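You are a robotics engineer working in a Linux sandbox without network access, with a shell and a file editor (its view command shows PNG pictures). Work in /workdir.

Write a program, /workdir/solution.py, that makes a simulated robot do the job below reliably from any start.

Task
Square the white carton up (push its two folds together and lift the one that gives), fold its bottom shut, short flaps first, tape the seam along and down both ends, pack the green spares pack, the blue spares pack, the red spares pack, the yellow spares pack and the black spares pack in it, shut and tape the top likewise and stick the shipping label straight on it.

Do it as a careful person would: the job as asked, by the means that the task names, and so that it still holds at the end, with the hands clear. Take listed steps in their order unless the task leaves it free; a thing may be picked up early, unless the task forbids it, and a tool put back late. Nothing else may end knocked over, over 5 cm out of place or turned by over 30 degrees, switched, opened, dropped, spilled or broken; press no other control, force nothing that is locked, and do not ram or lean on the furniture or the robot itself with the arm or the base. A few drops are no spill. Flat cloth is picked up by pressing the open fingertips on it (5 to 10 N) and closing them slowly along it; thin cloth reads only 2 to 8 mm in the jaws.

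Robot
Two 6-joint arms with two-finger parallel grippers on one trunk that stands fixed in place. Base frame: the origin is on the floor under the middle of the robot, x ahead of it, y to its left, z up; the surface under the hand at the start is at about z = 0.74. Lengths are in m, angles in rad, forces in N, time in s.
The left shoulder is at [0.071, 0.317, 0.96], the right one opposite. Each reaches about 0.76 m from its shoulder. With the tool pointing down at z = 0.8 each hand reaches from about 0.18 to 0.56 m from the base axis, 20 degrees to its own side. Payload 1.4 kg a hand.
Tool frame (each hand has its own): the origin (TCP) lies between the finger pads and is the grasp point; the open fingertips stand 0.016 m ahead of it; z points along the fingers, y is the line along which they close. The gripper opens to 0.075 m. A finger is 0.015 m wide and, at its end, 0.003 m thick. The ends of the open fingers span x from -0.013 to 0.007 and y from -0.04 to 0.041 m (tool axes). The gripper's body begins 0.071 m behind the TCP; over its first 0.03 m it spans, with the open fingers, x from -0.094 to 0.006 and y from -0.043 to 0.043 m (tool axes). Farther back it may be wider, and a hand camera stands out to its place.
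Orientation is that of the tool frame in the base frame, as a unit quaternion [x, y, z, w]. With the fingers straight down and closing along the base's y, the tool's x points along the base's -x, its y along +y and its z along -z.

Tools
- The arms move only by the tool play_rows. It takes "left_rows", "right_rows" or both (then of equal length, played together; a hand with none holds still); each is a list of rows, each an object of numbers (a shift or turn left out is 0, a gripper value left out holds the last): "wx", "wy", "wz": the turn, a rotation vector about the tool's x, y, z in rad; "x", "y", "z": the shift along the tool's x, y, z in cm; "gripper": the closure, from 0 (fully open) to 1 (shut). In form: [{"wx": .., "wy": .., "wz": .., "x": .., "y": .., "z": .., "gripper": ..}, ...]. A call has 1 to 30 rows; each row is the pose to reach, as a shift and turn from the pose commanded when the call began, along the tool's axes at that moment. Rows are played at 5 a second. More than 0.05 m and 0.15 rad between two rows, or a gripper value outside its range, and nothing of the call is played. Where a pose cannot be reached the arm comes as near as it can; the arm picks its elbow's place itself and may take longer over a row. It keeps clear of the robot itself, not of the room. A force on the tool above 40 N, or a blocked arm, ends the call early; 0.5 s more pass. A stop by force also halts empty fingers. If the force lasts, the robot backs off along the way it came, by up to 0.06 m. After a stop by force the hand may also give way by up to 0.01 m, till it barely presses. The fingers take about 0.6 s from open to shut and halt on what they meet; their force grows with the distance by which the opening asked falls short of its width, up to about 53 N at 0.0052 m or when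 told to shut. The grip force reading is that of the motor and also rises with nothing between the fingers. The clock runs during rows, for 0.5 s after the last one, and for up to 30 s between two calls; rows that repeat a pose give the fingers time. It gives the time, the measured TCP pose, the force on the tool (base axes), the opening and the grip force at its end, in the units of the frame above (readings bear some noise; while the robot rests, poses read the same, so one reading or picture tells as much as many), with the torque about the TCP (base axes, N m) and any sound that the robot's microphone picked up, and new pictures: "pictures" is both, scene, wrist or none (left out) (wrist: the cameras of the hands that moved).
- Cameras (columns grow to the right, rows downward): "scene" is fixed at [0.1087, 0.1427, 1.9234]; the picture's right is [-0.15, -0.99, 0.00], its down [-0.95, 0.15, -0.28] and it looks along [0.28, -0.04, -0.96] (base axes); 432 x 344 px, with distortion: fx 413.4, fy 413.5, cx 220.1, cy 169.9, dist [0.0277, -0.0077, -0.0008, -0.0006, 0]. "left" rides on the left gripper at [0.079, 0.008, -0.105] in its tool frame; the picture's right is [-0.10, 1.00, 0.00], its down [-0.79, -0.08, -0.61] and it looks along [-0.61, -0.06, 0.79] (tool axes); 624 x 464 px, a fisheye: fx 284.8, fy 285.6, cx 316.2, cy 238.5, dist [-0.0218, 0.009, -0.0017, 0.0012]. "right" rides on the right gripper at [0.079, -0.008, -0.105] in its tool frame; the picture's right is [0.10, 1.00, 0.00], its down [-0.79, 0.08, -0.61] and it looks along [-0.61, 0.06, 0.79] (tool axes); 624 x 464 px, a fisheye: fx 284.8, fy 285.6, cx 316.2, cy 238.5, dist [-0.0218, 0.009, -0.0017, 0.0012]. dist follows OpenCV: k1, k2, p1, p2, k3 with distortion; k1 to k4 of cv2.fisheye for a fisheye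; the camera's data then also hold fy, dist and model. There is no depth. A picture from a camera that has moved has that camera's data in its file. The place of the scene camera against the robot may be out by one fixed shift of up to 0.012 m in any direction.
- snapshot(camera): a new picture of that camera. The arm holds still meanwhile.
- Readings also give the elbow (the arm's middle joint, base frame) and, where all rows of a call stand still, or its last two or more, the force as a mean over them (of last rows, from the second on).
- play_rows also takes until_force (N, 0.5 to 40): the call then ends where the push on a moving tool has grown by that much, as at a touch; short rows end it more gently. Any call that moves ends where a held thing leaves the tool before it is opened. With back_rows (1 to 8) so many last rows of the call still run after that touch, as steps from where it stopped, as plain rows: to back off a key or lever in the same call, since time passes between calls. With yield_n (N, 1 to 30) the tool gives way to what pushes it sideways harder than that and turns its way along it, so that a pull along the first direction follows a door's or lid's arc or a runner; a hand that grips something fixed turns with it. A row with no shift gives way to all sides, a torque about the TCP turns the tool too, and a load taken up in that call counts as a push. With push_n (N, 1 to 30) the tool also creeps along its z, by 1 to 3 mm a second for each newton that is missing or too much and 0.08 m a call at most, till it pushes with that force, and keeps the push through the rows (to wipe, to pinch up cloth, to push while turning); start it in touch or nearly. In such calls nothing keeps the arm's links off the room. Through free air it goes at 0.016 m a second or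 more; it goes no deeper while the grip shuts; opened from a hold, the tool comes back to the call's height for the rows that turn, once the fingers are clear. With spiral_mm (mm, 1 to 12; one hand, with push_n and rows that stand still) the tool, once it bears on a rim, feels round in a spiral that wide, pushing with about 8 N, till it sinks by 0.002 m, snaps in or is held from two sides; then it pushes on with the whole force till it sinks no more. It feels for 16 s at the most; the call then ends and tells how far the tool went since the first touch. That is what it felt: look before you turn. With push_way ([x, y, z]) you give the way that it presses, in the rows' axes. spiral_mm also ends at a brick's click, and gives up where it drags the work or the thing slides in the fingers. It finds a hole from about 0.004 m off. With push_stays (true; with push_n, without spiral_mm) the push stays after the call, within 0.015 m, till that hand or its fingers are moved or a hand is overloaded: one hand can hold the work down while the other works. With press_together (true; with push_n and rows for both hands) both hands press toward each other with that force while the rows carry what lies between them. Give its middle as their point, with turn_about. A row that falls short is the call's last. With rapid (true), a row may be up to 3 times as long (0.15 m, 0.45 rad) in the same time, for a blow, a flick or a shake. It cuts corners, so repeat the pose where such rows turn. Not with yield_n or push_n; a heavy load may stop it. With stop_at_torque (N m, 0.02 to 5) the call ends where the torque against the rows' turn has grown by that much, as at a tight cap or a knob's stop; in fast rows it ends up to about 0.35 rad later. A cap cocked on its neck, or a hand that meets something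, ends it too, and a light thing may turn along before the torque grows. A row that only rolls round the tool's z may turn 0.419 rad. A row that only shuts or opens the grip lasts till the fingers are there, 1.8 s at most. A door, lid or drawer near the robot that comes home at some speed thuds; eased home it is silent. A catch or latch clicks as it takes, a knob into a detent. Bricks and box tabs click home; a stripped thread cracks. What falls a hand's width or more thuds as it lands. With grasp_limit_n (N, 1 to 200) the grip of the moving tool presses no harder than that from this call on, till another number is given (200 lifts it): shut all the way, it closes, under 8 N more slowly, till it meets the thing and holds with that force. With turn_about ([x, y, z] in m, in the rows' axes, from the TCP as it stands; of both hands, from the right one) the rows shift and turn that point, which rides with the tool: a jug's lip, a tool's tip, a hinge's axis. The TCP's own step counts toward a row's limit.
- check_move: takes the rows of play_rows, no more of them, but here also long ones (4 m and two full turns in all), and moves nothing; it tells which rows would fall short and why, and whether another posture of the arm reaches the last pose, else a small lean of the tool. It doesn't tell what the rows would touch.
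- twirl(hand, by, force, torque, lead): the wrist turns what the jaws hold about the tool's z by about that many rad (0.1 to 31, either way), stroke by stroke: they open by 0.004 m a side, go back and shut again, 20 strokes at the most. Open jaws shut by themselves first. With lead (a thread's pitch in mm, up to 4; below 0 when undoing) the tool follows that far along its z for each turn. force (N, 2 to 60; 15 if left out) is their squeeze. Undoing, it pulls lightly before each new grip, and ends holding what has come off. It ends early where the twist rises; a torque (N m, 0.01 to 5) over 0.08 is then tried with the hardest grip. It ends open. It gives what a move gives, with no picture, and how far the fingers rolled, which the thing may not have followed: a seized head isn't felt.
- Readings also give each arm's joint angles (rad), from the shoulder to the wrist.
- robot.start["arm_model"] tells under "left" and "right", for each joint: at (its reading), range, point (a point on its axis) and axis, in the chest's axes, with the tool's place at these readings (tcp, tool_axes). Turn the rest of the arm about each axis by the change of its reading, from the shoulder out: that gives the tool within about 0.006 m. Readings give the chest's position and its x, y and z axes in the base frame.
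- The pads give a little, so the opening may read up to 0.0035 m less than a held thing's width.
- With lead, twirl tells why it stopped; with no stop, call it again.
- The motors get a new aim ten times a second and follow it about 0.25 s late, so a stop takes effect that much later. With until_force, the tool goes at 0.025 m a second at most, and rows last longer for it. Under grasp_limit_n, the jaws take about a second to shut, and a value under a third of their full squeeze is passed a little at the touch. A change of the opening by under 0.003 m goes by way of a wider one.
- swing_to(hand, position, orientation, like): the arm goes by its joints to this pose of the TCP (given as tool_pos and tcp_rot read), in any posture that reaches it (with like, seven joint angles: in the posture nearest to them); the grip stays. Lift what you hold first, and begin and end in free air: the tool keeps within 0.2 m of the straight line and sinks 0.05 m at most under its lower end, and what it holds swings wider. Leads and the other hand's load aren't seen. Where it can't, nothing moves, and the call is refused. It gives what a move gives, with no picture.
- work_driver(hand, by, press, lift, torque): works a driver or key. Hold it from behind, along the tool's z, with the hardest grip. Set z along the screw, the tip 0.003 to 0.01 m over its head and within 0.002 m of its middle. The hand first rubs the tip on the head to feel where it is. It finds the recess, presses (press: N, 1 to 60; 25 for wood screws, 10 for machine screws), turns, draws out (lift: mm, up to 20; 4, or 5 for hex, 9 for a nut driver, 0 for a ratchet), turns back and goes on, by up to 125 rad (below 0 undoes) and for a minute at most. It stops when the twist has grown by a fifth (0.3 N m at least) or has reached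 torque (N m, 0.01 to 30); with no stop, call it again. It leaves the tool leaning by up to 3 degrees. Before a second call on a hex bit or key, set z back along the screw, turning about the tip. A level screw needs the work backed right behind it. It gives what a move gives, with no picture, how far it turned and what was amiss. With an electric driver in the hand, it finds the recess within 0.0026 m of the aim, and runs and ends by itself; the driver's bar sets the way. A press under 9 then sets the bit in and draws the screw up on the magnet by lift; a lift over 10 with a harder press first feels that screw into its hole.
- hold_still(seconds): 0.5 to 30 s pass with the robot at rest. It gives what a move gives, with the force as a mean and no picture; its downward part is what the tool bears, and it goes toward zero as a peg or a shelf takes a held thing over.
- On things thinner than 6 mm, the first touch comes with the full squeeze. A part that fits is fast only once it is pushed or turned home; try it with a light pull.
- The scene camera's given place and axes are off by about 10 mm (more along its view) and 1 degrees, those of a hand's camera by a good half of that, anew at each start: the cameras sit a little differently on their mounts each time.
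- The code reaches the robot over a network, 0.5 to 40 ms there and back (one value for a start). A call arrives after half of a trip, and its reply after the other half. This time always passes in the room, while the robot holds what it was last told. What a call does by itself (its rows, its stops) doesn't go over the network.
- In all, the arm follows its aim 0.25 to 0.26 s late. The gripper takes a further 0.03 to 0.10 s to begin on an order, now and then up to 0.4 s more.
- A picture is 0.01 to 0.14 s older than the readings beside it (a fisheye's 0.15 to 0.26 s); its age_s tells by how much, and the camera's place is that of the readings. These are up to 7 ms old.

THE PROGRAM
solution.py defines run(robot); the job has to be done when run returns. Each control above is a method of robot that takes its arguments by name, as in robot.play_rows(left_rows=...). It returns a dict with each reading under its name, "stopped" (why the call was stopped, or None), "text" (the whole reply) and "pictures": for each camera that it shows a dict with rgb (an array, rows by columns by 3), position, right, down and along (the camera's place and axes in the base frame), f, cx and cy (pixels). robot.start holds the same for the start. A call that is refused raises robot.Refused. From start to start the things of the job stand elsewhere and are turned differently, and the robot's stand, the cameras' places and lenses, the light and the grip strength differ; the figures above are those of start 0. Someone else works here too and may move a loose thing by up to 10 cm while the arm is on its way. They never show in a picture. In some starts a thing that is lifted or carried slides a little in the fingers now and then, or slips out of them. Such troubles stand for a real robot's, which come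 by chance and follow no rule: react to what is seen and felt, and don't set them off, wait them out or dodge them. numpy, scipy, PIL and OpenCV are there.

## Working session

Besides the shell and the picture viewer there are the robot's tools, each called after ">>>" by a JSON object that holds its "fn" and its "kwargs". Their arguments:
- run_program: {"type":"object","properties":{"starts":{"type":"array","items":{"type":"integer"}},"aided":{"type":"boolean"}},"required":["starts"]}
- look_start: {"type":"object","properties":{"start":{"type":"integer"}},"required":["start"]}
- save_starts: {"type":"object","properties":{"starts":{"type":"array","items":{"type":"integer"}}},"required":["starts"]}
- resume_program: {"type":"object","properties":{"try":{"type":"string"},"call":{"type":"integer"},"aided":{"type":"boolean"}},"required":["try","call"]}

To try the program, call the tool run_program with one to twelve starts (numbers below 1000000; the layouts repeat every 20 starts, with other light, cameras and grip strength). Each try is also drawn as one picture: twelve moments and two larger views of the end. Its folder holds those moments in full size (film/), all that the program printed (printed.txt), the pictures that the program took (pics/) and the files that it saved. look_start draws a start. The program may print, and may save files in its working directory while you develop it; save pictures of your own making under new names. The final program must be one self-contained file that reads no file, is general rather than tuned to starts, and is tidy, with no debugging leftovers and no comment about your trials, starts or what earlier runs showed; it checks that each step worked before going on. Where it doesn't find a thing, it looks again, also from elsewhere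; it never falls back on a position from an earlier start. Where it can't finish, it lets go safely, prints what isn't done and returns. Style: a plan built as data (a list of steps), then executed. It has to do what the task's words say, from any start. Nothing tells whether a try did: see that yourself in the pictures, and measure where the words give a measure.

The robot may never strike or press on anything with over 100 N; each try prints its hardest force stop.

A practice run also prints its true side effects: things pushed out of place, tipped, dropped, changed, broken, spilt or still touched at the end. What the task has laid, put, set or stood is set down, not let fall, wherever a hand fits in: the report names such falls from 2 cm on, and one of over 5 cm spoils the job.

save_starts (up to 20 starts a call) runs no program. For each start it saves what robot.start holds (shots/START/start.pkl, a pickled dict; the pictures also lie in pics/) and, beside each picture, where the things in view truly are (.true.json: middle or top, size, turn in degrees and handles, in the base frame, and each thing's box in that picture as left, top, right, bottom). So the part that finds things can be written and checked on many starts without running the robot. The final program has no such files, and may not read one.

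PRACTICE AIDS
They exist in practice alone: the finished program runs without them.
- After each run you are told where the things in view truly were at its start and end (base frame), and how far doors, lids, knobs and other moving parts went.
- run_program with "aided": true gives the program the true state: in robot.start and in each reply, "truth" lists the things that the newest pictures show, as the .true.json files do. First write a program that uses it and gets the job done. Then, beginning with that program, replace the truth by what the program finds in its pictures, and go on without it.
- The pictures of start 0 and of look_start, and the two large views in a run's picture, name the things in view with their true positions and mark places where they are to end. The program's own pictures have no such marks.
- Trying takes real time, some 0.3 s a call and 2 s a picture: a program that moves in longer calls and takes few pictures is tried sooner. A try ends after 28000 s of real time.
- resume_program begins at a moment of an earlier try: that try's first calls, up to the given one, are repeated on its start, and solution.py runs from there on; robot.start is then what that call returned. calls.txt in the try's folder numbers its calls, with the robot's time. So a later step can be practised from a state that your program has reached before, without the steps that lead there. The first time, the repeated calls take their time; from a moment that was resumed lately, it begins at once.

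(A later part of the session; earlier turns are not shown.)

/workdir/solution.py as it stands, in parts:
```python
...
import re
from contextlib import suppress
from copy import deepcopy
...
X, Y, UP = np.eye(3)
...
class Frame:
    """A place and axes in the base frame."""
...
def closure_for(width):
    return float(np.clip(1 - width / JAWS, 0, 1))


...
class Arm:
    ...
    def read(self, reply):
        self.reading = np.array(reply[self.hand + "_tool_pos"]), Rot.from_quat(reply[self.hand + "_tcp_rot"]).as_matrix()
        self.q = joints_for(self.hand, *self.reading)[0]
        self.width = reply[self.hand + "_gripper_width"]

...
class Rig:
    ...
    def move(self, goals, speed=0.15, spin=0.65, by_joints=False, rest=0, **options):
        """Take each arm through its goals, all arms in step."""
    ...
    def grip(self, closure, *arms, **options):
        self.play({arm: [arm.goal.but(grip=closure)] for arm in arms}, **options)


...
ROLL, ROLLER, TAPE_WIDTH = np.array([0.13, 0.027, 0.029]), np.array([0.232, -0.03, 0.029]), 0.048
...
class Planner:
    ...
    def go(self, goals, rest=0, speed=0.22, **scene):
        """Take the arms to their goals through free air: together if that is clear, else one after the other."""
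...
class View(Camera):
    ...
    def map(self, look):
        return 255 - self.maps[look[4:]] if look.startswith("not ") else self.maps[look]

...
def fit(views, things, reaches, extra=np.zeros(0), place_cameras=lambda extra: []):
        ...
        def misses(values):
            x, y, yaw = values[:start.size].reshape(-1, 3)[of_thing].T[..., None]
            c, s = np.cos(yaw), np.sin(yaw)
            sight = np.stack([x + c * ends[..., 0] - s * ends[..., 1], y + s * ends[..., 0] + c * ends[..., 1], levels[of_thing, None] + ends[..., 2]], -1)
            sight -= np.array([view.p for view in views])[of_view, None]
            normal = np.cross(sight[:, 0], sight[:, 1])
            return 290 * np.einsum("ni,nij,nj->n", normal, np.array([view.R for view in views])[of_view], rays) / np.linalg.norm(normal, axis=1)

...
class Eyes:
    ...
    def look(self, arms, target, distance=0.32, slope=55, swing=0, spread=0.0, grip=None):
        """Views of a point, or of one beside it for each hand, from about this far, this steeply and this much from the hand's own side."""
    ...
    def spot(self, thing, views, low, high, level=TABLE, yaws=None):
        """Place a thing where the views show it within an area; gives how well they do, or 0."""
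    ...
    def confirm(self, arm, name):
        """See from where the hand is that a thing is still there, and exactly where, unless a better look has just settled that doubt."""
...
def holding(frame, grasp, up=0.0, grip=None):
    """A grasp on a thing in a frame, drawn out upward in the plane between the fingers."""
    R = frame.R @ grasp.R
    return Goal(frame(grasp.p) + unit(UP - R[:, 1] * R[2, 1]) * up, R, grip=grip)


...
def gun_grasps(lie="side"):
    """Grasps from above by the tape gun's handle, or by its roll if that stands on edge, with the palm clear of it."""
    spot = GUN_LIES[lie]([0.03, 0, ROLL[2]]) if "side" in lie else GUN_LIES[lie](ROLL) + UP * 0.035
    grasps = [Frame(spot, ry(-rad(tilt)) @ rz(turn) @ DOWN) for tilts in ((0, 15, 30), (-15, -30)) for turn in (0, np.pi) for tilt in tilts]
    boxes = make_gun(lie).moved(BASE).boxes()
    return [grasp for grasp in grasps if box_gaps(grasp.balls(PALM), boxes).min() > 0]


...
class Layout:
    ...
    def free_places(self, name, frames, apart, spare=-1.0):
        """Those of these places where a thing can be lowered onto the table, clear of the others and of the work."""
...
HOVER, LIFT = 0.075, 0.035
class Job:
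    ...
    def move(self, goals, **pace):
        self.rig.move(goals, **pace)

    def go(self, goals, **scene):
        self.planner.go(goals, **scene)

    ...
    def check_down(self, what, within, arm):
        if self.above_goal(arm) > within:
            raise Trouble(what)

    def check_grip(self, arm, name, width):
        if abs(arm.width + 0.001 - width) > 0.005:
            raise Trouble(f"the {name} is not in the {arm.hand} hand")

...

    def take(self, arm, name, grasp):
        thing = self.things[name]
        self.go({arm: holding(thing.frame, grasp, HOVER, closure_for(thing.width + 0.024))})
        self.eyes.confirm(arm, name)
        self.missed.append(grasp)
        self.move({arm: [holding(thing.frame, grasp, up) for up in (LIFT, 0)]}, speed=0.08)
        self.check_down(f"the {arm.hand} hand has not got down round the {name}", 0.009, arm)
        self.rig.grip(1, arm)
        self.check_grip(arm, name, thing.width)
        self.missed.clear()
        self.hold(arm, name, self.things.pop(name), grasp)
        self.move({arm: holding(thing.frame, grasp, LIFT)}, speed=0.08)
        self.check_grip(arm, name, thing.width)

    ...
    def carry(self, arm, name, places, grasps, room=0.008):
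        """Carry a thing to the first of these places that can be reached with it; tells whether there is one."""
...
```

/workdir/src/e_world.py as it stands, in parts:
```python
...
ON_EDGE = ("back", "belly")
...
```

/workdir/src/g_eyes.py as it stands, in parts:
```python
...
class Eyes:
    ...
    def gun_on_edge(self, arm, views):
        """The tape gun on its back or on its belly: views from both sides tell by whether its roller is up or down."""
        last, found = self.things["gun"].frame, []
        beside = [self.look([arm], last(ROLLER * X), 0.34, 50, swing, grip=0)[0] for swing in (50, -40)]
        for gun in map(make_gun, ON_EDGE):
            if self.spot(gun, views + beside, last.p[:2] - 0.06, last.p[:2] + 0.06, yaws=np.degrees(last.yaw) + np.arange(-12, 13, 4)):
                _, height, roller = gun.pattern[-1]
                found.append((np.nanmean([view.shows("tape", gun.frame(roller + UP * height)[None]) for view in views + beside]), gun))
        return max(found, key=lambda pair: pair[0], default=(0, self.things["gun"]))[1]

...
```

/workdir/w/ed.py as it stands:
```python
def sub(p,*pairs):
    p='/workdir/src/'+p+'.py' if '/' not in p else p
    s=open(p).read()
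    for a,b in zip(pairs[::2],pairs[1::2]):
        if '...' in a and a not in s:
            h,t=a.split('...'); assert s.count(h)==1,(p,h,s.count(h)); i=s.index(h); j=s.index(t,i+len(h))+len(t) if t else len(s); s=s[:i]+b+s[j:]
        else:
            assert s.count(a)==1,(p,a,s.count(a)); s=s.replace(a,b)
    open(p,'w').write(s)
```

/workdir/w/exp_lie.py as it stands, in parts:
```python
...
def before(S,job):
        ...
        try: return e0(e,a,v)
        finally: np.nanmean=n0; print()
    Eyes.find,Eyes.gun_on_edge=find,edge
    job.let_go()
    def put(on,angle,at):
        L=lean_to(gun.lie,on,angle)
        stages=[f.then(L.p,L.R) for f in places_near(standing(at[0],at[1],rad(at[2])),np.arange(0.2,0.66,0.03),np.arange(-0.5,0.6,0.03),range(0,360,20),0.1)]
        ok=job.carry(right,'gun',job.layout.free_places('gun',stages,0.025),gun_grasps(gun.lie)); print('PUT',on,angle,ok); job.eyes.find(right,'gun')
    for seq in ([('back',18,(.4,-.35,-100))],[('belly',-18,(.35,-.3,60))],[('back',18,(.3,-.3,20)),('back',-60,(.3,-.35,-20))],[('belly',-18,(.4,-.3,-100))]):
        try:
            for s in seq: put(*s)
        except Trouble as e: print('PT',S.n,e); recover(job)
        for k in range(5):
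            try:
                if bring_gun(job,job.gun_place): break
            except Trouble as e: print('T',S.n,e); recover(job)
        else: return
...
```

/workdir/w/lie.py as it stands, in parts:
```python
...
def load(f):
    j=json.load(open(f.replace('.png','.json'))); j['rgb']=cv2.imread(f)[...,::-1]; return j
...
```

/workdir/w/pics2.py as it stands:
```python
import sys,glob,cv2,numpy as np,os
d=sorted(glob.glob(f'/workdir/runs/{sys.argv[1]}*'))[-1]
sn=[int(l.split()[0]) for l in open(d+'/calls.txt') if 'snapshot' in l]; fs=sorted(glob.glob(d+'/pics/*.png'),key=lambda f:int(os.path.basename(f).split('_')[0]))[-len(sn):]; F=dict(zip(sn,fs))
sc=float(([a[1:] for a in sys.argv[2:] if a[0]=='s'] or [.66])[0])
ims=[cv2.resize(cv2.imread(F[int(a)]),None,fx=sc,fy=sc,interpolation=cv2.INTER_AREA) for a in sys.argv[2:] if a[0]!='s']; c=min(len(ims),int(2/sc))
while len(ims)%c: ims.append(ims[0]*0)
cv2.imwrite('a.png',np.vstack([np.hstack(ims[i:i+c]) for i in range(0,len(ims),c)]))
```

View /workdir/runs/126_start149/film.png

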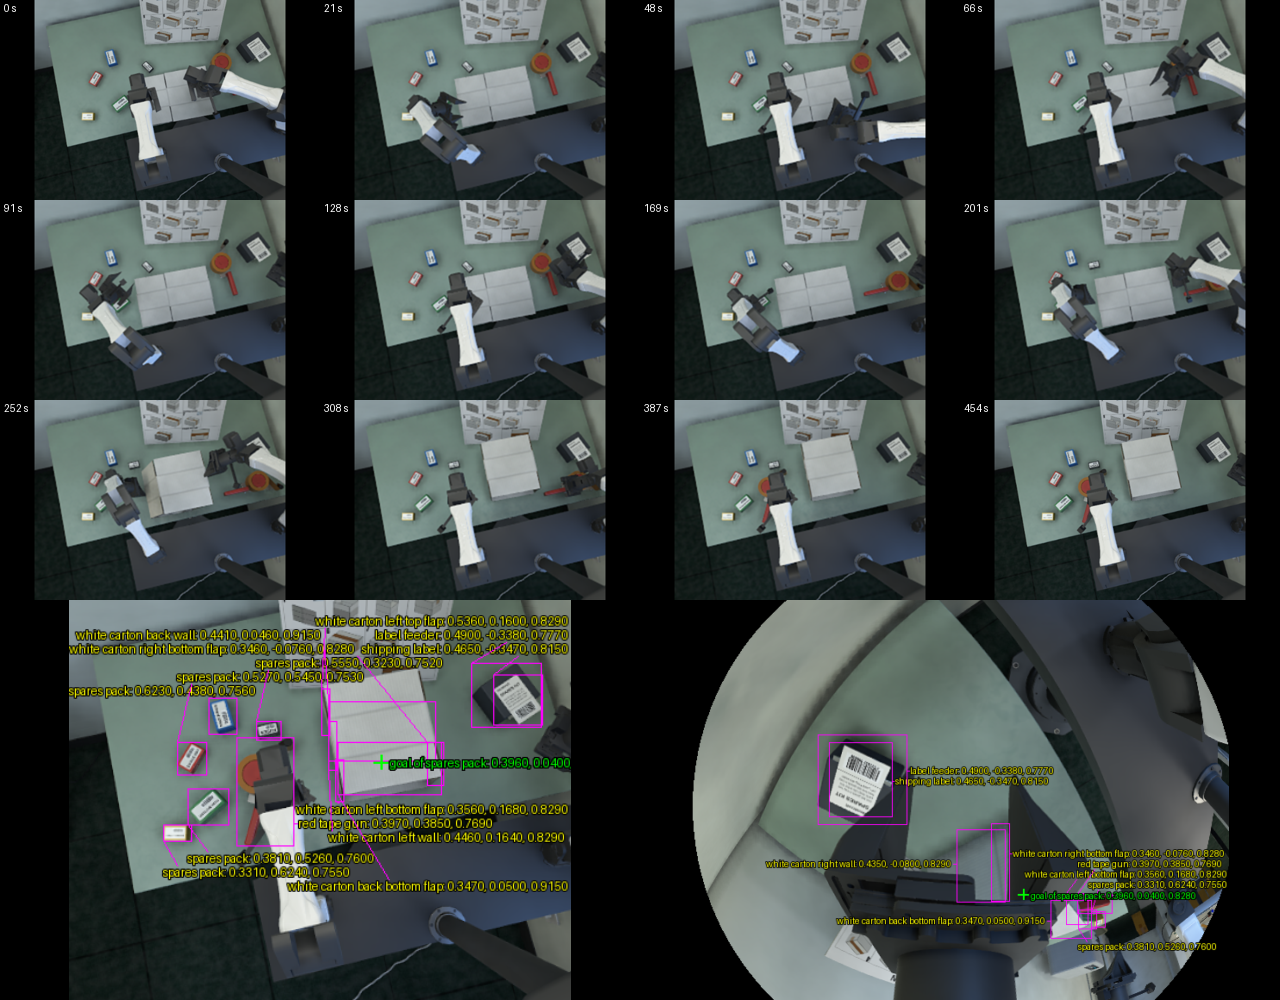

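```bash
cd /workdir/w; grep -n "contextlib" ../src/*.py; python - <<'E'
from ed import *
sub('a_base','from contextlib import suppress','from contextlib import contextmanager, suppress')
sub('j_job','''    def take(self, arm, name, grasp):
        thing = self.things[name]
        self.go({arm: holding(thing.frame, grasp, HOVER, closure_for(thing.width + 0.024))})
        self.eyes.confirm(arm, name)
        self.missed.append(grasp)
        self.move({arm: [holding(thing.frame, grasp, up) for up in (LIFT, 0)]}, speed=0.08)
        self.check_down(f"the {arm.hand} hand has not got down round the {name}", 0.009, arm)
        self.rig.grip(1, arm)
        self.check_grip(arm, name, thing.width)
''','''    @contextmanager
    def trying(self, grasp):
        """Any trouble in here counts as a miss of this grasp."""
        self.missed.append(grasp)
        yield
        self.missed.pop()

    def take(self, arm, name, grasp):
        thing = self.things[name]
        with self.trying(grasp):
            self.go({arm: holding(thing.frame, grasp, HOVER, closure_for(thing.width + 0.024))})
        self.eyes.confirm(arm, name)
        with self.trying(grasp):
            self.move({arm: [holding(thing.frame, grasp, up) for up in (LIFT, 0)]}, speed=0.08)
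            self.check_down(f"the {arm.hand} hand has not got down round the {name}", 0.009, arm)
            self.rig.grip(1, arm)
            self.check_grip(arm, name, thing.width)
''')
s=open('exp_lie.py').read()
s=s.replace("np.arange(-0.5,0.6,0.03),range(0,360,20),0.1)]","np.arange(-0.5,0.0,0.03),range(0,360,20),0.1)]").replace("ok=job.carry(right,'gun',job.layout.free_places('gun',stages,0.025),gun_grasps(gun.lie));","ok=job.carry(right,'gun',job.layout.free_places('gun',stages,0.025),gun_grasps(gun.lie)) or job.carry(right,'gun',job.layout.free_places('gun',[Frame(f.p+UP*.02,f.R) for f in stages],0.025),gun_grasps(gun.lie));")
open('exp_lie.py','w').write(s)
E
grep -n "usable\|\.take(" ../src/l_carton.py ../src/m_label.py | cut -c1-200; cp exp_lie.py ../solution.py
```

```text
../src/a_base.py:2:from contextlib import suppress
../src/l_carton.py:327:    job.take(right, "gun", taping_grasp(carton.stance))
```

>>> {"fn": "resume_program", "kwargs": {"try": "115_start120", "call": 186, "aided": true}}

```text
start 120: the program ran to its end; ended at 614 s after 135 calls; force stops 0; side effects: none; picture: runs/127_start120/film.png
truly, at the start (base frame, m): white carton middle [0.366, 0.153, 0.742], turned -73.0 degrees; spares pack middle [0.649, 0.178, 0.76], turned 89.0 degrees; white carton inside top [0.323, 0.14, 0.828], turned -73.0 degrees; spares pack middle [0.455, 0.547, 0.756], turned 20.0 degrees; spares pack middle [0.442, 0.365, 0.753], turned -110.0 degrees; spares pack middle [0.551, 0.447, 0.755], turned -124.0 degrees; spares pack middle [0.594, 0.312, 0.752], turned -43.0 degrees; shipping label middle [0.622, -0.415, 0.815], turned -126.0 degrees; white carton back bottom flap middle [0.324, -0.037, 0.752], turned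 to 0.0 degrees (shut 90.0, open 0.0); white carton front bottom flap middle [0.276, 0.126, 0.742], turned to 0.0 degrees (shut 90.0, open 0.0); white carton back wall middle [0.414, -0.01, 0.752], turned to 178.0 degrees (shut 90.0, open 0.0); white carton left bottom flap middle [0.269, 0.161, 0.749], turned to 0.0 degrees (shut 90.0, open 0.0); white carton left wall middle [0.356, 0.187, 0.749], turned to 2.0 degrees (shut 90.0, open 0.0); white carton back top flap middle [0.504, 0.017, 0.752], turned to 0.0 degrees (shut 90.0, open 0.0); white carton left top flap middle [0.442, 0.212, 0.749], turned to 0.0 degrees (shut 90.0, open 0.0); white carton front top flap middle [0.456, 0.18, 0.742], turned to 0.0 degrees (shut 90.0, open 0.0)
truly, at the end (base frame, m): white carton middle [0.383, -0.085, 0.876], turned -84.0 degrees; spares pack middle [0.327, 0.451, 0.76], turned -1.0 degrees; white carton inside top [0.469, -0.076, 0.921], turned -84.0 degrees; spares pack middle [0.455, 0.547, 0.756], turned 20.0 degrees; spares pack middle [0.455, 0.45, 0.753], turned -150.0 degrees; spares pack middle [0.551, 0.447, 0.755], turned -124.0 degrees; spares pack middle [0.594, 0.312, 0.752], turned -43.0 degrees; shipping label middle [0.622, -0.415, 0.815], turned -126.0 degrees; white carton right bottom flap middle [0.482, -0.201, 0.966], turned to -0.4 degrees (shut 90.0, open 0.0); red tape gun middle [0.469, -0.442, 0.769], turned -130.0 degrees; white carton right wall middle [0.482, -0.2, 0.876], turned to 87.7 degrees (shut 90.0, open 0.0); white carton right top flap middle [0.482, -0.2, 0.787], turned to 0.6 degrees (shut 90.0, open 0.0); label feeder middle [0.644, -0.43, 0.777], turned -126.0 degrees; white carton front bottom flap middle [0.383, -0.085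, 0.97], turned to 0.3 degrees (shut 90.0, open 0.0); white carton front top flap middle [0.383, -0.085, 0.783], turned to 0.2 degrees (shut 90.0, open 0.0); white carton back bottom flap middle [0.556, -0.073, 0.97], turned to 0.0 degrees (shut 90.0, open 0.0)
truly, parts that move: white carton back bottom flap turns from 90 (shut) to 0 (open) degrees: 0 at the start, 0 to 0 on the way, 0 at the end; white carton front bottom flap turns from 90 (shut) to 0 (open) degrees: 0 at the start, 0 to 0.4 on the way, 0.3 at the end; white carton back wall turns from 90 (shut) to 0 (open) degrees: 178 at the start, 45.9 to 178 on the way, 92.3 at the end; white carton left bottom flap turns from 90 (shut) to 0 (open) degrees: 0 at the start, -0.5 to 0.2 on the way, -0.4 at the end; white carton left wall turns from 90 (shut) to 0 (open) degrees: 2 at the start, 2 to 134.1 on the way, 87.7 at the end; white carton back top flap turns from 90 (shut) to 0 (open) degrees: 0 at the start, 0 to 0.1 on the way, 0.1 at the end; white carton left top flap turns from 90 (shut) to 0 (open) degrees: 0 at the start, 0 to 0 on the way, 0 at the end; white carton front top flap turns from 90 (shut) to 0 (open) degrees: 0 at the start, 0 to 0.2 on the way, 0.2 at the end
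PUT back 18 True
  first back [1. 1. 1.] [0.   0.38 0.  ] 
211 found right 118.0 90 [0.411, -0.448, 0.772] | ('back', array([ 0.41 , -0.448]), 118)
225 found right -144.0 0 [0.464, -0.302, 0.769] | ('side', array([ 0.467, -0.306]), -144)
237 done -130.0 0 [0.515, -0.36, 0.769] | ('side', array([ 0.52 , -0.358]), -130)
PUT belly -18 False
240 found right -130.0 0 [0.515, -0.36, 0.769] | ('side', array([ 0.514, -0.362]), -128)
240 done -130.0 0 [0.515, -0.36, 0.769] | ('side', array([ 0.514, -0.362]), -128)
PUT back 18 True
  first belly 
254 found right -36.0 90 [0.312, -0.395, 0.772] | ('belly', array([ 0.325, -0.404]), -36)
PT 254 the right hand has no room to look
268 found right 52.0 174 [0.25, -0.414, 0.758] | ('other side', array([ 0.248, -0.412]), 49)
  first back [1.   0.97 0.98] [0.99 0.   0.46] 
293 found right -122.0 90 [0.422, -0.264, 0.772] | ('back', array([ 0.423, -0.265]), -121)
306 found right -151.0 0 [0.473, -0.309, 0.769] | ('side', array([ 0.471, -0.312]), -150)
318 done -130.0 0 [0.515, -0.359, 0.769] | ('side', array([ 0.52 , -0.358]), -130)
PUT belly -18 False
321 found right -130.0 0 [0.515, -0.359, 0.769] | ('side', array([ 0.514, -0.362]), -128)
321 done -130.0 0 [0.515, -0.359, 0.769] | ('side', array([ 0.514, -0.362]), -128)
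t 613.6 real 199
```

```bash
cd /workdir; cp w/sol_b4.py solution.py
```

```text
(no output)
```

```bash
cd /workdir/w; python - <<'E'
from ed import *
sub('g_eyes','''        last, found = self.things["gun"].frame, []
        beside = [self.look([arm], last(ROLLER * X), 0.34, 50, swing, grip=0)[0] for swing in (50, -40)]
        for gun in map(make_gun, ON_EDGE):
            if self.spot(gun, views + beside, last''','''        last, views, found = self.things["gun"].frame, list(views), []
        for swing in (50, -40):
            with suppress(Trouble):
                views += self.look([arm], last(ROLLER * X), 0.34, 50, swing, grip=0)
        for gun in map(make_gun, ON_EDGE):
            if self.spot(gun, views, last''','for view in views + beside]','for view in views]')
s=open('exp_lie.py').read()
s=s.replace("UP*.02,","UP*.04,")
a=s.index("    for seq in"); b=s.index("\n",a)
s=s[:a]+"    for seq in ([('back',18,(.3,-.3,20))],[('back',18,(.3,-.4,60)),('back',-60,(.3,-.35,-20)),('belly',10,(.35,-.35,-20))],[('back',18,(.4,-.4,100)),('back',-60,(.255,-.38,-20))],[('belly',-10,(.4,-.3,-100))]):"+s[b:]
open('exp_lie.py','w').write(s)
E
cp exp_lie.py ../solution.py
```

```text
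(no output)
```

>>> {"fn": "resume_program", "kwargs": {"try": "115_start120", "call": 186, "aided": true}}

```text
start 120: the program ran to its end; ended at 892 s after 280 calls; force stops 2, the hardest at 57 N; side effects: none; picture: runs/128_start120/film.png
truly, at the start (base frame, m): white carton middle [0.366, 0.153, 0.742], turned -73.0 degrees; spares pack middle [0.649, 0.178, 0.76], turned 89.0 degrees; white carton inside top [0.323, 0.14, 0.828], turned -73.0 degrees; spares pack middle [0.455, 0.547, 0.756], turned 20.0 degrees; spares pack middle [0.442, 0.365, 0.753], turned -110.0 degrees; spares pack middle [0.551, 0.447, 0.755], turned -124.0 degrees; spares pack middle [0.594, 0.312, 0.752], turned -43.0 degrees; shipping label middle [0.622, -0.415, 0.815], turned -126.0 degrees; white carton back bottom flap middle [0.324, -0.037, 0.752], turned to 0.0 degrees (shut 90.0, open 0.0); white carton front bottom flap middle [0.276, 0.126, 0.742], turned to 0.0 degrees (shut 90.0, open 0.0); white carton back wall middle [0.414, -0.01, 0.752], turned to 178.0 degrees (shut 90.0, open 0.0); white carton left bottom flap middle [0.269, 0.161, 0.749], turned to 0.0 degrees (shut 90.0, open 0.0); white carton left wall middle [0.356, 0.187, 0.749], turned to 2.0 degrees (shut 90.0, open 0.0); white carton back top flap middle [0.504, 0.017, 0.752], turned to 0.0 degrees (shut 90.0, open 0.0); white carton left top flap middle [0.442, 0.212, 0.749], turned to 0.0 degrees (shut 90.0, open 0.0); white carton front top flap middle [0.456, 0.18, 0.742], turned to 0.0 degrees (shut 90.0, open 0.0)
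truly, at the end (base frame, m): white carton middle [0.388, -0.065, 0.876], turned -81.0 degrees; spares pack middle [0.327, 0.451, 0.76], turned -1.0 degrees; white carton inside top [0.474, -0.051, 0.921], turned -81.0 degrees; spares pack middle [0.455, 0.547, 0.756], turned 20.0 degrees; spares pack middle [0.455, 0.45, 0.753], turned -150.0 degrees; spares pack middle [0.551, 0.447, 0.755], turned -124.0 degrees; spares pack middle [0.594, 0.312, 0.752], turned -43.0 degrees; shipping label middle [0.622, -0.415, 0.815], turned -126.0 degrees; red tape gun middle [0.473, -0.446, 0.769], turned -131.0 degrees; white carton right wall middle [0.494, -0.18, 0.876], turned to 83.5 degrees (shut 90.0, open 0.0); white carton right bottom flap middle [0.493, -0.162, 0.962], turned to 25.9 degrees (shut 90.0, open 0.0); white carton right top flap middle [0.494, -0.18, 0.787], turned to 1.0 degrees (shut 90.0, open 0.0); label feeder middle [0.644, -0.43, 0.777], turned -126.0 degrees; white carton left bottom flap middle [0.456, 0.061, 0.966], turned to -0.4 degrees (shut 90.0, open 0.0); white carton front bottom flap middle [0.388, -0.065, 0.97], turned to -0.0 degrees (shut 90.0, open 0.0); white carton left wall middle [0.456, 0.06, 0.876], turned to 83.5 degrees (shut 90.0, open 0.0)
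truly, parts that move: white carton back bottom flap turns from 90 (shut) to 0 (open) degrees: 0 at the start, 0 to 0 on the way, 0 at the end; white carton front bottom flap turns from 90 (shut) to 0 (open) degrees: 0 at the start, 0 to 0.3 on the way, -0 at the end; white carton back wall turns from 90 (shut) to 0 (open) degrees: 178 at the start, 90.5 to 178 on the way, 96.5 at the end; white carton left bottom flap turns from 90 (shut) to 0 (open) degrees: 0 at the start, -0.4 to 0 on the way, -0.4 at the end; white carton left wall turns from 90 (shut) to 0 (open) degrees: 2 at the start, 2 to 89.5 on the way, 83.5 at the end; white carton back top flap turns from 90 (shut) to 0 (open) degrees: 0 at the start, 0 to 1.5 on the way, 1 at the end; white carton left top flap turns from 90 (shut) to 0 (open) degrees: 0 at the start, 0 to 0 on the way, 0 at the end; white carton front top flap turns from 90 (shut) to 0 (open) degrees: 0 at the start, 0 to 0.7 on the way, 0.7 at the end
PUT back 18 True
  first belly [0.99 0.59] [0.99 0.07] 
211 found right -24.0 90 [0.228, -0.389, 0.743] | ('back', array([ 0.219, -0.395]), -20)
228 found right -151.0 0 [0.539, -0.315, 0.769] | ('side', array([ 0.54 , -0.316]), -149)
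240 done -130.0 0 [0.518, -0.361, 0.769] | ('side', array([ 0.523, -0.359]), -131)
PUT back 18 True
  first back [1.] [0.99] 
259 found right -27.0 90 [0.236, -0.384, 0.748] | ('back', array([ 0.231, -0.391]), -23)
PUT back -60 True
275 found right -23.0 174 [0.233, -0.38, 0.758] | ('other side', array([ 0.234, -0.383]), -24)
PUT belly 10 False
278 found right -23.0 174 [0.233, -0.38, 0.758] | ('other side', array([ 0.235, -0.383]), -24)
281 found right -23.0 174 [0.233, -0.38, 0.758] | ('other side', array([ 0.235, -0.383]), -24)
287 found right 16.0 175 [0.281, -0.439, 0.76] | ('other side', array([ 0.283, -0.442]), 15)
  first belly 
307 found right -11.0 90 [0.296, -0.265, 0.771] | ('belly', array([ 0.417, -0.25 ]), -20)
320 found right 12.0 174 [0.186, -0.417, 0.758] | ('other side', array([ 0.187, -0.413]), 9)
323 found right 12.0 174 [0.186, -0.417, 0.758] | ('other side', array([ 0.187, -0.417]), 9)
328 found right 45.0 176 [0.33, -0.416, 0.761] | ('other side', array([ 0.328, -0.413]), 42)
  first back [0.97 1.   0.99] [0.78 0.2  0.96] 
348 found right -12.0 90 [0.303, -0.262, 0.772] | ('back', array([ 0.31 , -0.264]), -11)
363 found right -134.0 0 [0.512, -0.292, 0.769] | ('side', array([ 0.514, -0.295]), -133)
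375 done -130.0 0 [0.515, -0.362, 0.769] | ('side', array([ 0.52, -0.36]), -130)
PUT back 18 True
  first back [1. 1. 1.] 
398 found right 150.0 90 [0.478, -0.403, 0.772] | ('back', array([ 0.479, -0.404]), 149)
PUT back -60 True
413 found right 122.0 176 [0.407, -0.459, 0.761] | ('other side', array([ 0.405, -0.462]), 120)
  first back [1.   0.94] [1. 0.] 
434 found right -113.0 90 [0.396, -0.246, 0.772] | ('back', array([ 0.396, -0.248]), -111)
450 found right -142.0 0 [0.476, -0.305, 0.769] | ('side', array([ 0.477, -0.308]), -141)
462 done -131.0 0 [0.52, -0.364, 0.769] | ('side', array([ 0.525, -0.363]), -131)
PUT belly -10 False
465 found right -131.0 0 [0.52, -0.364, 0.769] | ('side', array([ 0.522, -0.366]), -130)
465 done -131.0 0 [0.52, -0.364, 0.769] | ('side', array([ 0.522, -0.366]), -130)
t 892.1 real 411
```

```bash
cd /workdir; cp w/sol_b4.py solution.py
```

```text
(no output)
```

```bash
cd /workdir; awk '/^#282 /,/^#324 /' runs/128_start120/trace.txt | tr -d '\n' | sed 's/#/\n#/g' | cut -c1-330; grep -n "passed its limit" runs/128_start120/trace.txt | cut -c1-200; cd w; python pics2.py 128_start120 $(awk '$1>=287 && $1<=320 && /snapshot/{print $1}' ../runs/128_start120/calls.txt) 259 s0.5
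```

```text
21:#205 t=386  R e[0 0 0] F[ 1  0 -2] w74.9 m0.26  stopped in row 8 (right hand): the force on the tool passed its limit at 51 N (the readings are from after the stop) (hand on the robot's body); the 
78:#257 t=485  R e[0 0 0] F[ 1  0 -2] w74.9 m0.27  stopped in row 8 (right hand): the force on the tool passed its limit at 57 N (the readings are from after the stop) (hand on the robot's body); the Traceback (most recent call last):
  File "/workdir/w/pics2.py", line 5, in <module>
    ims=[cv2.resize(cv2.imread(F[int(a)]),None,fx=sc,fy=sc,interpolation=cv2.INTER_AREA) for a in sys.argv[2:] if a[0]!='s']; c=min(len(ims),int(2/sc))
                               ~^^^^^^^^
KeyError: 287
```

View /workdir/w/a.png

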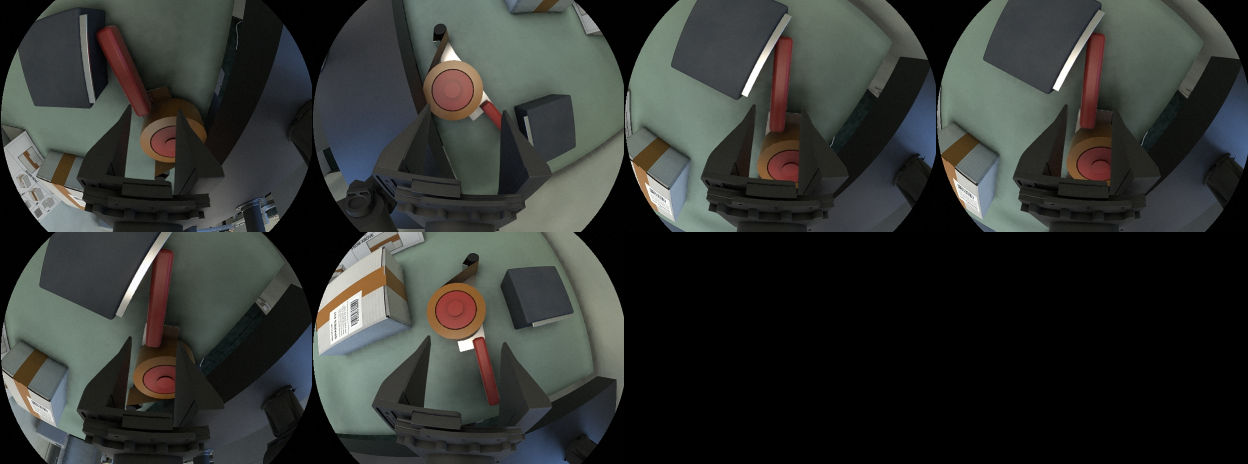

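```bash
cd /workdir; tr -d '\n' < runs/128_start120/trace.txt | sed 's/#/\n#/g' | awk '{n=substr($1,2)+0} (n>=199&&n<=212)||(n>=252&&n<=260)||(n>=283&&n<=321)' | cut -c1-260; sed -n 1,18p src/f_plan.py; sed -n 30,64p src/f_plan.py; sed -n 88,154p src/f_plan.py; cd w; python - <<'E'
import sys,pickle; sys.path.insert(0,'/workdir/src')
from n_run import *
L=pickle.load(open('/workdir/runs/128_start120/log.pkl','rb'))
for n,name,kw,r in L:
    if n in(202,203,204,205,206,207,254,255,256,257): print(n,name,len(kw.get('right_rows',[])),r.get('right_joint angles'),r.get('right_tool_pos'))
E
ls ../runs/128_start120/pics | wc -l; grep -c snapshot ../runs/128_start120/calls.txt; ls ../runs/128_start120/pics | tail -4
```

```text
#199 t=370 put:114 R e[ 3  0 -6] F[-2  0  1] w46.9 m0.13  
#202 t=381  R e[-1  2 -1] F[0 0 1] w74.9 m0.18     search 0.44 red   search 0.66 red   fit [17.] 1   search 0.89 red   fit [50.] 1   search 0.92 red   fit [54.] 1  
#205 right hand out of reach, approached as far as the arm can row 7 (row 7: the arm would meet the robot's body; short by 0.036 m and 0.0 rad)
#205 t=386  R e[0 0 0] F[ 1  0 -2] w74.9 m0.26  stopped in row 8 (right hand): the force on the tool passed its limit at 51 N (the readings are from after the stop) (hand on the robot's body); the commanded pose is now the measured one
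#209 t=398  R e[-1 -1 -1] F[1 2 0] w74.9 m0.24     search 0.92 red   fit [72.] 2   search 0.82 red   fit [51.] 2
#254 t=479  R e[2 4 0] F[0 0 1] w74.9 m0.18     search 0.45 red   search 0.66 red   fit [22.] 1   search 0.96 red   fit [57.] 1   search 0.91 red   fit [53.] 1  
#257 right hand out of reach, approached as far as the arm can row 7 (row 7: the arm would meet the robot's body; short by 0.007 m and 0.0 rad)
#257 t=485  R e[0 0 0] F[ 1  0 -2] w74.9 m0.27  stopped in row 8 (right hand): the force on the tool passed its limit at 57 N (the readings are from after the stop) (hand on the robot's body); the commanded pose is now the measured one  
#259 right hand out of reach, approached as far as the arm can row 1 (row 1: the arm would meet the robot's body; short by 0.009 m and 0.14 rad)
#259 t=487  R e[0 0 0] F[-1  0 -1] w74.9 m0.27     search 0.95 red   fit [60.] 1   search 0.93 red   fit [49.] 1
#283 t=527 draw_near:96 R e[-2 -2  0] F[-3  2  0] w15.0 m0.87  
#284 t=531 draw_near:97 R e[2 1 0] F[ 0  0 -2] w15.0 m1.05  
#285 t=535 draw_near:100 R e[-2 -1 -2] F[2 0 0] w74.6 m0.19     search 0.40 red   search 0.73 red   fit [25.] 1   search 0.47 red   search 0.54 red   fit [24.] 1
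#288 t=542 take:83 R e[ 0 -3  0] F[-1  1  0] w46.6 m0.70     search 0.53 red   fit [23.] 1
#291 t=545 take:86 R e[-7  1  0] F[-2 -1  5] w46.6 m0.62  
#292 t=546 take:88 R e[-4  0  0] F[-2 -2  4] w21.8 m0.62  
#293 t=547 take:92 R e[ 1 -2  1] F[ 0 -1 -7] w21.8 m0.67  
#294 t=551 put:108 R e[-1  0  1] F[-2  0 -1] w21.8 m0.20  
#295 t=553 put:110 R e[-3  2  3] F[-1 -2  0] w21.8 m0.23  
#296 t=554 put:113 R e[-1  1  0] F[ 0  0 -1] w46.7 m0.23  
#297 t=555 put:114 R e[ 4 -4 -3] F[ 1  0 -3] w46.9 m0.18  
#298 t=559 bring_gun:120 R e[-2  1 -1] F[ 2 -1 -2] w74.9 m0.45     search 0.49 red   fit [7.] 1   search 0.69 red   fit [21.] 1   search 0.53 red   fit [5.] 1   search 0.62 red   fit [25.] 1
#301 t=562 bring_gun:120 R e[-1  2 -3] F[1 0 2] w74.9 m0.03  
#305 t=572 bring_gun:120 R e[2 3 6] F[2 0 7] w74.6 m0.46     search 0.12 red   search 0.35 red
#308 t=580 take:83 R e[ 0 -1 -2] F[-6  0 -1] w74.9 m0.50     search 0.54 red   fit [9.] 1
#311 t=583 take:86 R e[-3 -1  0] F[-1  0  3] w74.9 m0.85  
#312 t=584 take:88 R e[-2 -1 -1] F[3 0 7] w52.8 m0.85  
#313 t=586 take:92 R e[ 8 -1  0] F[ 1  1 -6] w52.6 m0.76  
#314 t=592 put:108 R e[-4 -1 -1] F[ 0  1 -3] w50.7 m0.23  
#315 t=594 put:110 R e[ 0 -1  1] F[0 1 0] w50.7 m0.20  
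#316 t=595 put:113 R e[0 0 1] F[0 0 0] w74.7 m0.20  
#317 t=596 put:114 R e[5 5 0] F[ 0  0 -2] w74.7 m0.33  
#318 t=600 bring_gun:120 R e[-1  0  0] F[1 1 0] w74.7 m0.27     search 0.34 red   search 0.52 red   fit [32.] 1   search 0.33 red   search 0.32 red
#321 t=604 draw_near:82 R e[4 2 1] F[-1 -1  0] w74.7 m0.44     search 0.40 red   search 0.67 red   fit [24.] 1   search 0.45 red   search 0.51 red   fit [19.] 1
from b_rig import *
from e_world import *
from scipy.sparse.csgraph import dijkstra

LEVER = np.array([0.45, 0.45, 0.35, 0.25, 0.2, 0.12])
ROOMY, TIGHT = 0.025, -0.008
BENT_ELBOW = np.array([0, 0, 0.35, 0, 0, 0])
EASING = 0.05, 0.035, 0.022, 0.012, 0.005
UPPER_ARM, FINGERS, PALM_END = slice(8), slice(15, 35), 47


class Planner:
    """Finds poses and ways that are within reach and clear of the robot and of the things on the table."""

    def __init__(self, rig, things):
        self.rig, self.things = rig, things
        self.dice = np.random.default_rng(0)

    def gauge(self, arm, touch=(), things=None, partner=None, **shape):
        """A function that gives the arm's least gap at given motor angles; fingers and load may touch the named things."""
        things = self.things if things is None else things
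        hard = np.array(TRUNK + [box for name, thing in things.items() if name not in touch for box in thing.boxes()])
        soft = np.array([box for name in touch if name in things for box in things[name].boxes()])
        if partner is None:
            partner = self.posed(self.rig.other(arm))

        def gap(q, strain=0.0):
            whole = self.outline(arm, q, strain, **shape)
            balls = whole[:-len(PALM)]
            body = np.delete(balls[:PALM_END], FINGERS, 0)[2:]
            above = balls[:, 2] - balls[:, 3] - TABLE
            least = min(box_gaps(balls[2:], hard).min(), above.min() + (ROOMY if touch else 0), above[FINGERS.stop:PALM_END].min(),
                        ball_gaps(balls[FINGERS.start:], balls[UPPER_ARM]).min() + 0.01, *(0.25 * np.linalg.norm((q - bad) * LEVER) for bad in arm.refused))
            if len(soft):
                least = min(least, box_gaps(body, soft).min())
            return min(least, ball_gaps(whole, partner).min()) if len(partner) else least
        return gap

    def rate(self, arm, goals, gap, beat=-1.0):
        """The least room, in metres, that these goals leave to joint limits and obstacles."""
        least, angles = ROOMY, []
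        for goal in goals:
            q, margin = arm.motors(goal)
            least = min(least, 0.15 * margin)
            if least <= beat:
                return least
            angles.append(q)
        for q, goal in zip(angles, goals):
            least = min(least, gap(q, arm.strain(q, goal) if goal.push.any() else 0.0))
            if least <= beat:
                break
        return least


    def route(self, arm, goal, **scene):
        """Goals that take the arm by its joints to a goal, round whatever is in the way and gently into a tight place."""
        clear = self.gauge(arm, width=max(arm.width, opening(goal.grip)) if goal.grip is not None else None, **scene)
        gap = lambda q: np.array([clear(q), self.over_table(arm, q)])
        ends = np.array([arm.motors(arm.goal)[0], arm.motors(goal)[0]])
        slack = np.array([gap(q) for q in ends])

        def free(q):
            wanted = slack + 10 * (room - 0.007) * np.linalg.norm((ends - q) * LEVER, axis=1, keepdims=True)
            return np.all(gap(q) > np.minimum(room, wanted.min(0)) - [0.004, 0.004 + 3 * (ROOMY - room)])

        def passable(a, b):
            steps = np.linspace(a, b, 3 + int(np.linalg.norm((b - a) * LEVER) / 0.02))[1:-1]
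            return all(map(free, steps[self.dice.permutation(len(steps))]))

        nodes, verdicts = list(ends), {}
        for count, room in ((0, ROOMY), (40, ROOMY), (80, ROOMY), (80, 0.018), (120, 0.012), (160, 0.008)):
            verdicts = {leg: True for leg in verdicts if verdicts[leg]}
            for scatter in self.dice.choice([0, 0.03, 0.03], count):
                end = (arm.goal, goal)[self.dice.integers(2)]
                shift = UP * self.dice.uniform(0, 0.2) - end.R[:, 2] * self.dice.uniform(0, 3 * scatter) + self.dice.normal(0, scatter, 3)
                q = arm.motors(end.but(shift))[0]
                q = q + self.dice.integers(2) * (self.dice.random(6) * (ends[self.dice.integers(2)] - q) + self.dice.normal(0, count / 300, 6))
                q = np.clip(q, Q_LOW + 0.08 + BENT_ELBOW, Q_HIGH - 0.08)
                if free(q) and np.allclose(arm.motors(Goal(*arm.pose(q)))[0], q):
                    nodes.append(q)
            cost = np.linalg.norm((np.array(nodes)[:, None] - nodes) * LEVER, axis=2) + 0.02
            while True:
                for (i, j), verdict in verdicts.items():
                    cost[i, j] = cost[j, i] = cost[i, j] * verdict
                before = dijkstra(cost, indices=1, return_predecessors=True)[1]
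                if before[0] < 0:
                    break
                path = [0]
                while path[-1] != 1:
                    leg = tuple(sorted((path[-1], before[path[-1]])))
                    if leg not in verdicts:
                        verdicts[leg] = passable(nodes[leg[0]], nodes[leg[1]])
                    if not verdicts[leg]:
                        break
                    path.append(before[path[-1]])
                else:
                    last = nodes[path[-2]] - ends[1]
                    length = np.linalg.norm(last * LEVER)
                    easing = [ends[1] + last * rest / length for rest in EASING if rest < length and slack[1, 0] < 0.018]
                    return [Goal(*arm.pose(q)) for q in [nodes[k] for k in path[1:-1]] + easing] + [goal]
        raise Trouble(f"the {arm.hand} hand finds no clear way to {goal.spot.round(3)}")

    def go(self, goals, rest=0, speed=0.22, **scene):
        """Take the arms to their goals through free air: together if that is clear, else one after the other."""
        pace = dict(speed=speed, spin=0.72, by_joints=True, rest=rest)
        if len(goals) == 2:
            ways = {arm: self.route(arm, goal, partner=(), **scene) for arm, goal in goals.items()}
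            legs = max(map(len, ways.values()))
            tracks = []
            for arm, way in ways.items():
                angles = [arm.motors(goal)[0] for goal in [arm.goal] + way + way[-1:] * (legs - len(way))]
                tracks.append([self.outline(arm, q) for a, b in zip(angles, angles[1:]) for q in np.linspace(a, b, 16)])
            gaps = [ball_gaps(*pair).min() for pair in zip(*tracks)]
            if min(gaps) > min(ROOMY, gaps[0], gaps[-1]) - 0.002:
                return self.rig.move(ways, **pace)
            if ball_gaps(tracks[0][-1], tracks[1][0]).min() < ball_gaps(tracks[0][0], tracks[1][-1]).min():
                goals = dict(reversed(goals.items()))
        for arm, goal in goals.items():
            self.rig.move({arm: self.route(arm, goal, **scene)}, **pace)

202 play_rows 6 [-1.679, -0.705, 0.0, 2.658, 0.967, 0.735, 1.841] [0.1952, -0.4593, 0.9775]
203 hold_still 0 [-1.681, -0.705, 0.0, 2.658, 0.967, 0.735, 1.841] [0.1951, -0.4595, 0.9775]
204 snapshot 0 None None
205 play_rows 12 [-1.47, -0.038, 0.0, 2.789, 0.143, 0.391, 1.485] [0.2476, -0.4604, 0.9251]
206 swing_to 0 [-1.47, -0.044, 0.0, 2.789, 0.168, 0.389, 1.482] [0.2475, -0.4587, 0.9262]
207 play_rows 20 [-0.707, -0.408, 0.0, 2.36, 0.557, 1.587, -0.089] [0.2625, -0.4815, 0.9472]
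254 play_rows 7 [-1.651, -0.731, 0.0, 2.656, 0.976, 0.744, 1.881] [0.1988, -0.4561, 0.9794]
255 hold_still 0 [-1.651, -0.73, 0.0, 2.66, 0.956, 0.74, 1.881] [0.1987, -0.4583, 0.9797]
256 snapshot 0 None None
257 play_rows 13 [-1.491, -0.028, 0.0, 2.782, 0.148, 0.372, 1.443] [0.2444, -0.4636, 0.9274]
90
88
515_right.json
515_right.png
518_right.json
518_right.png
```

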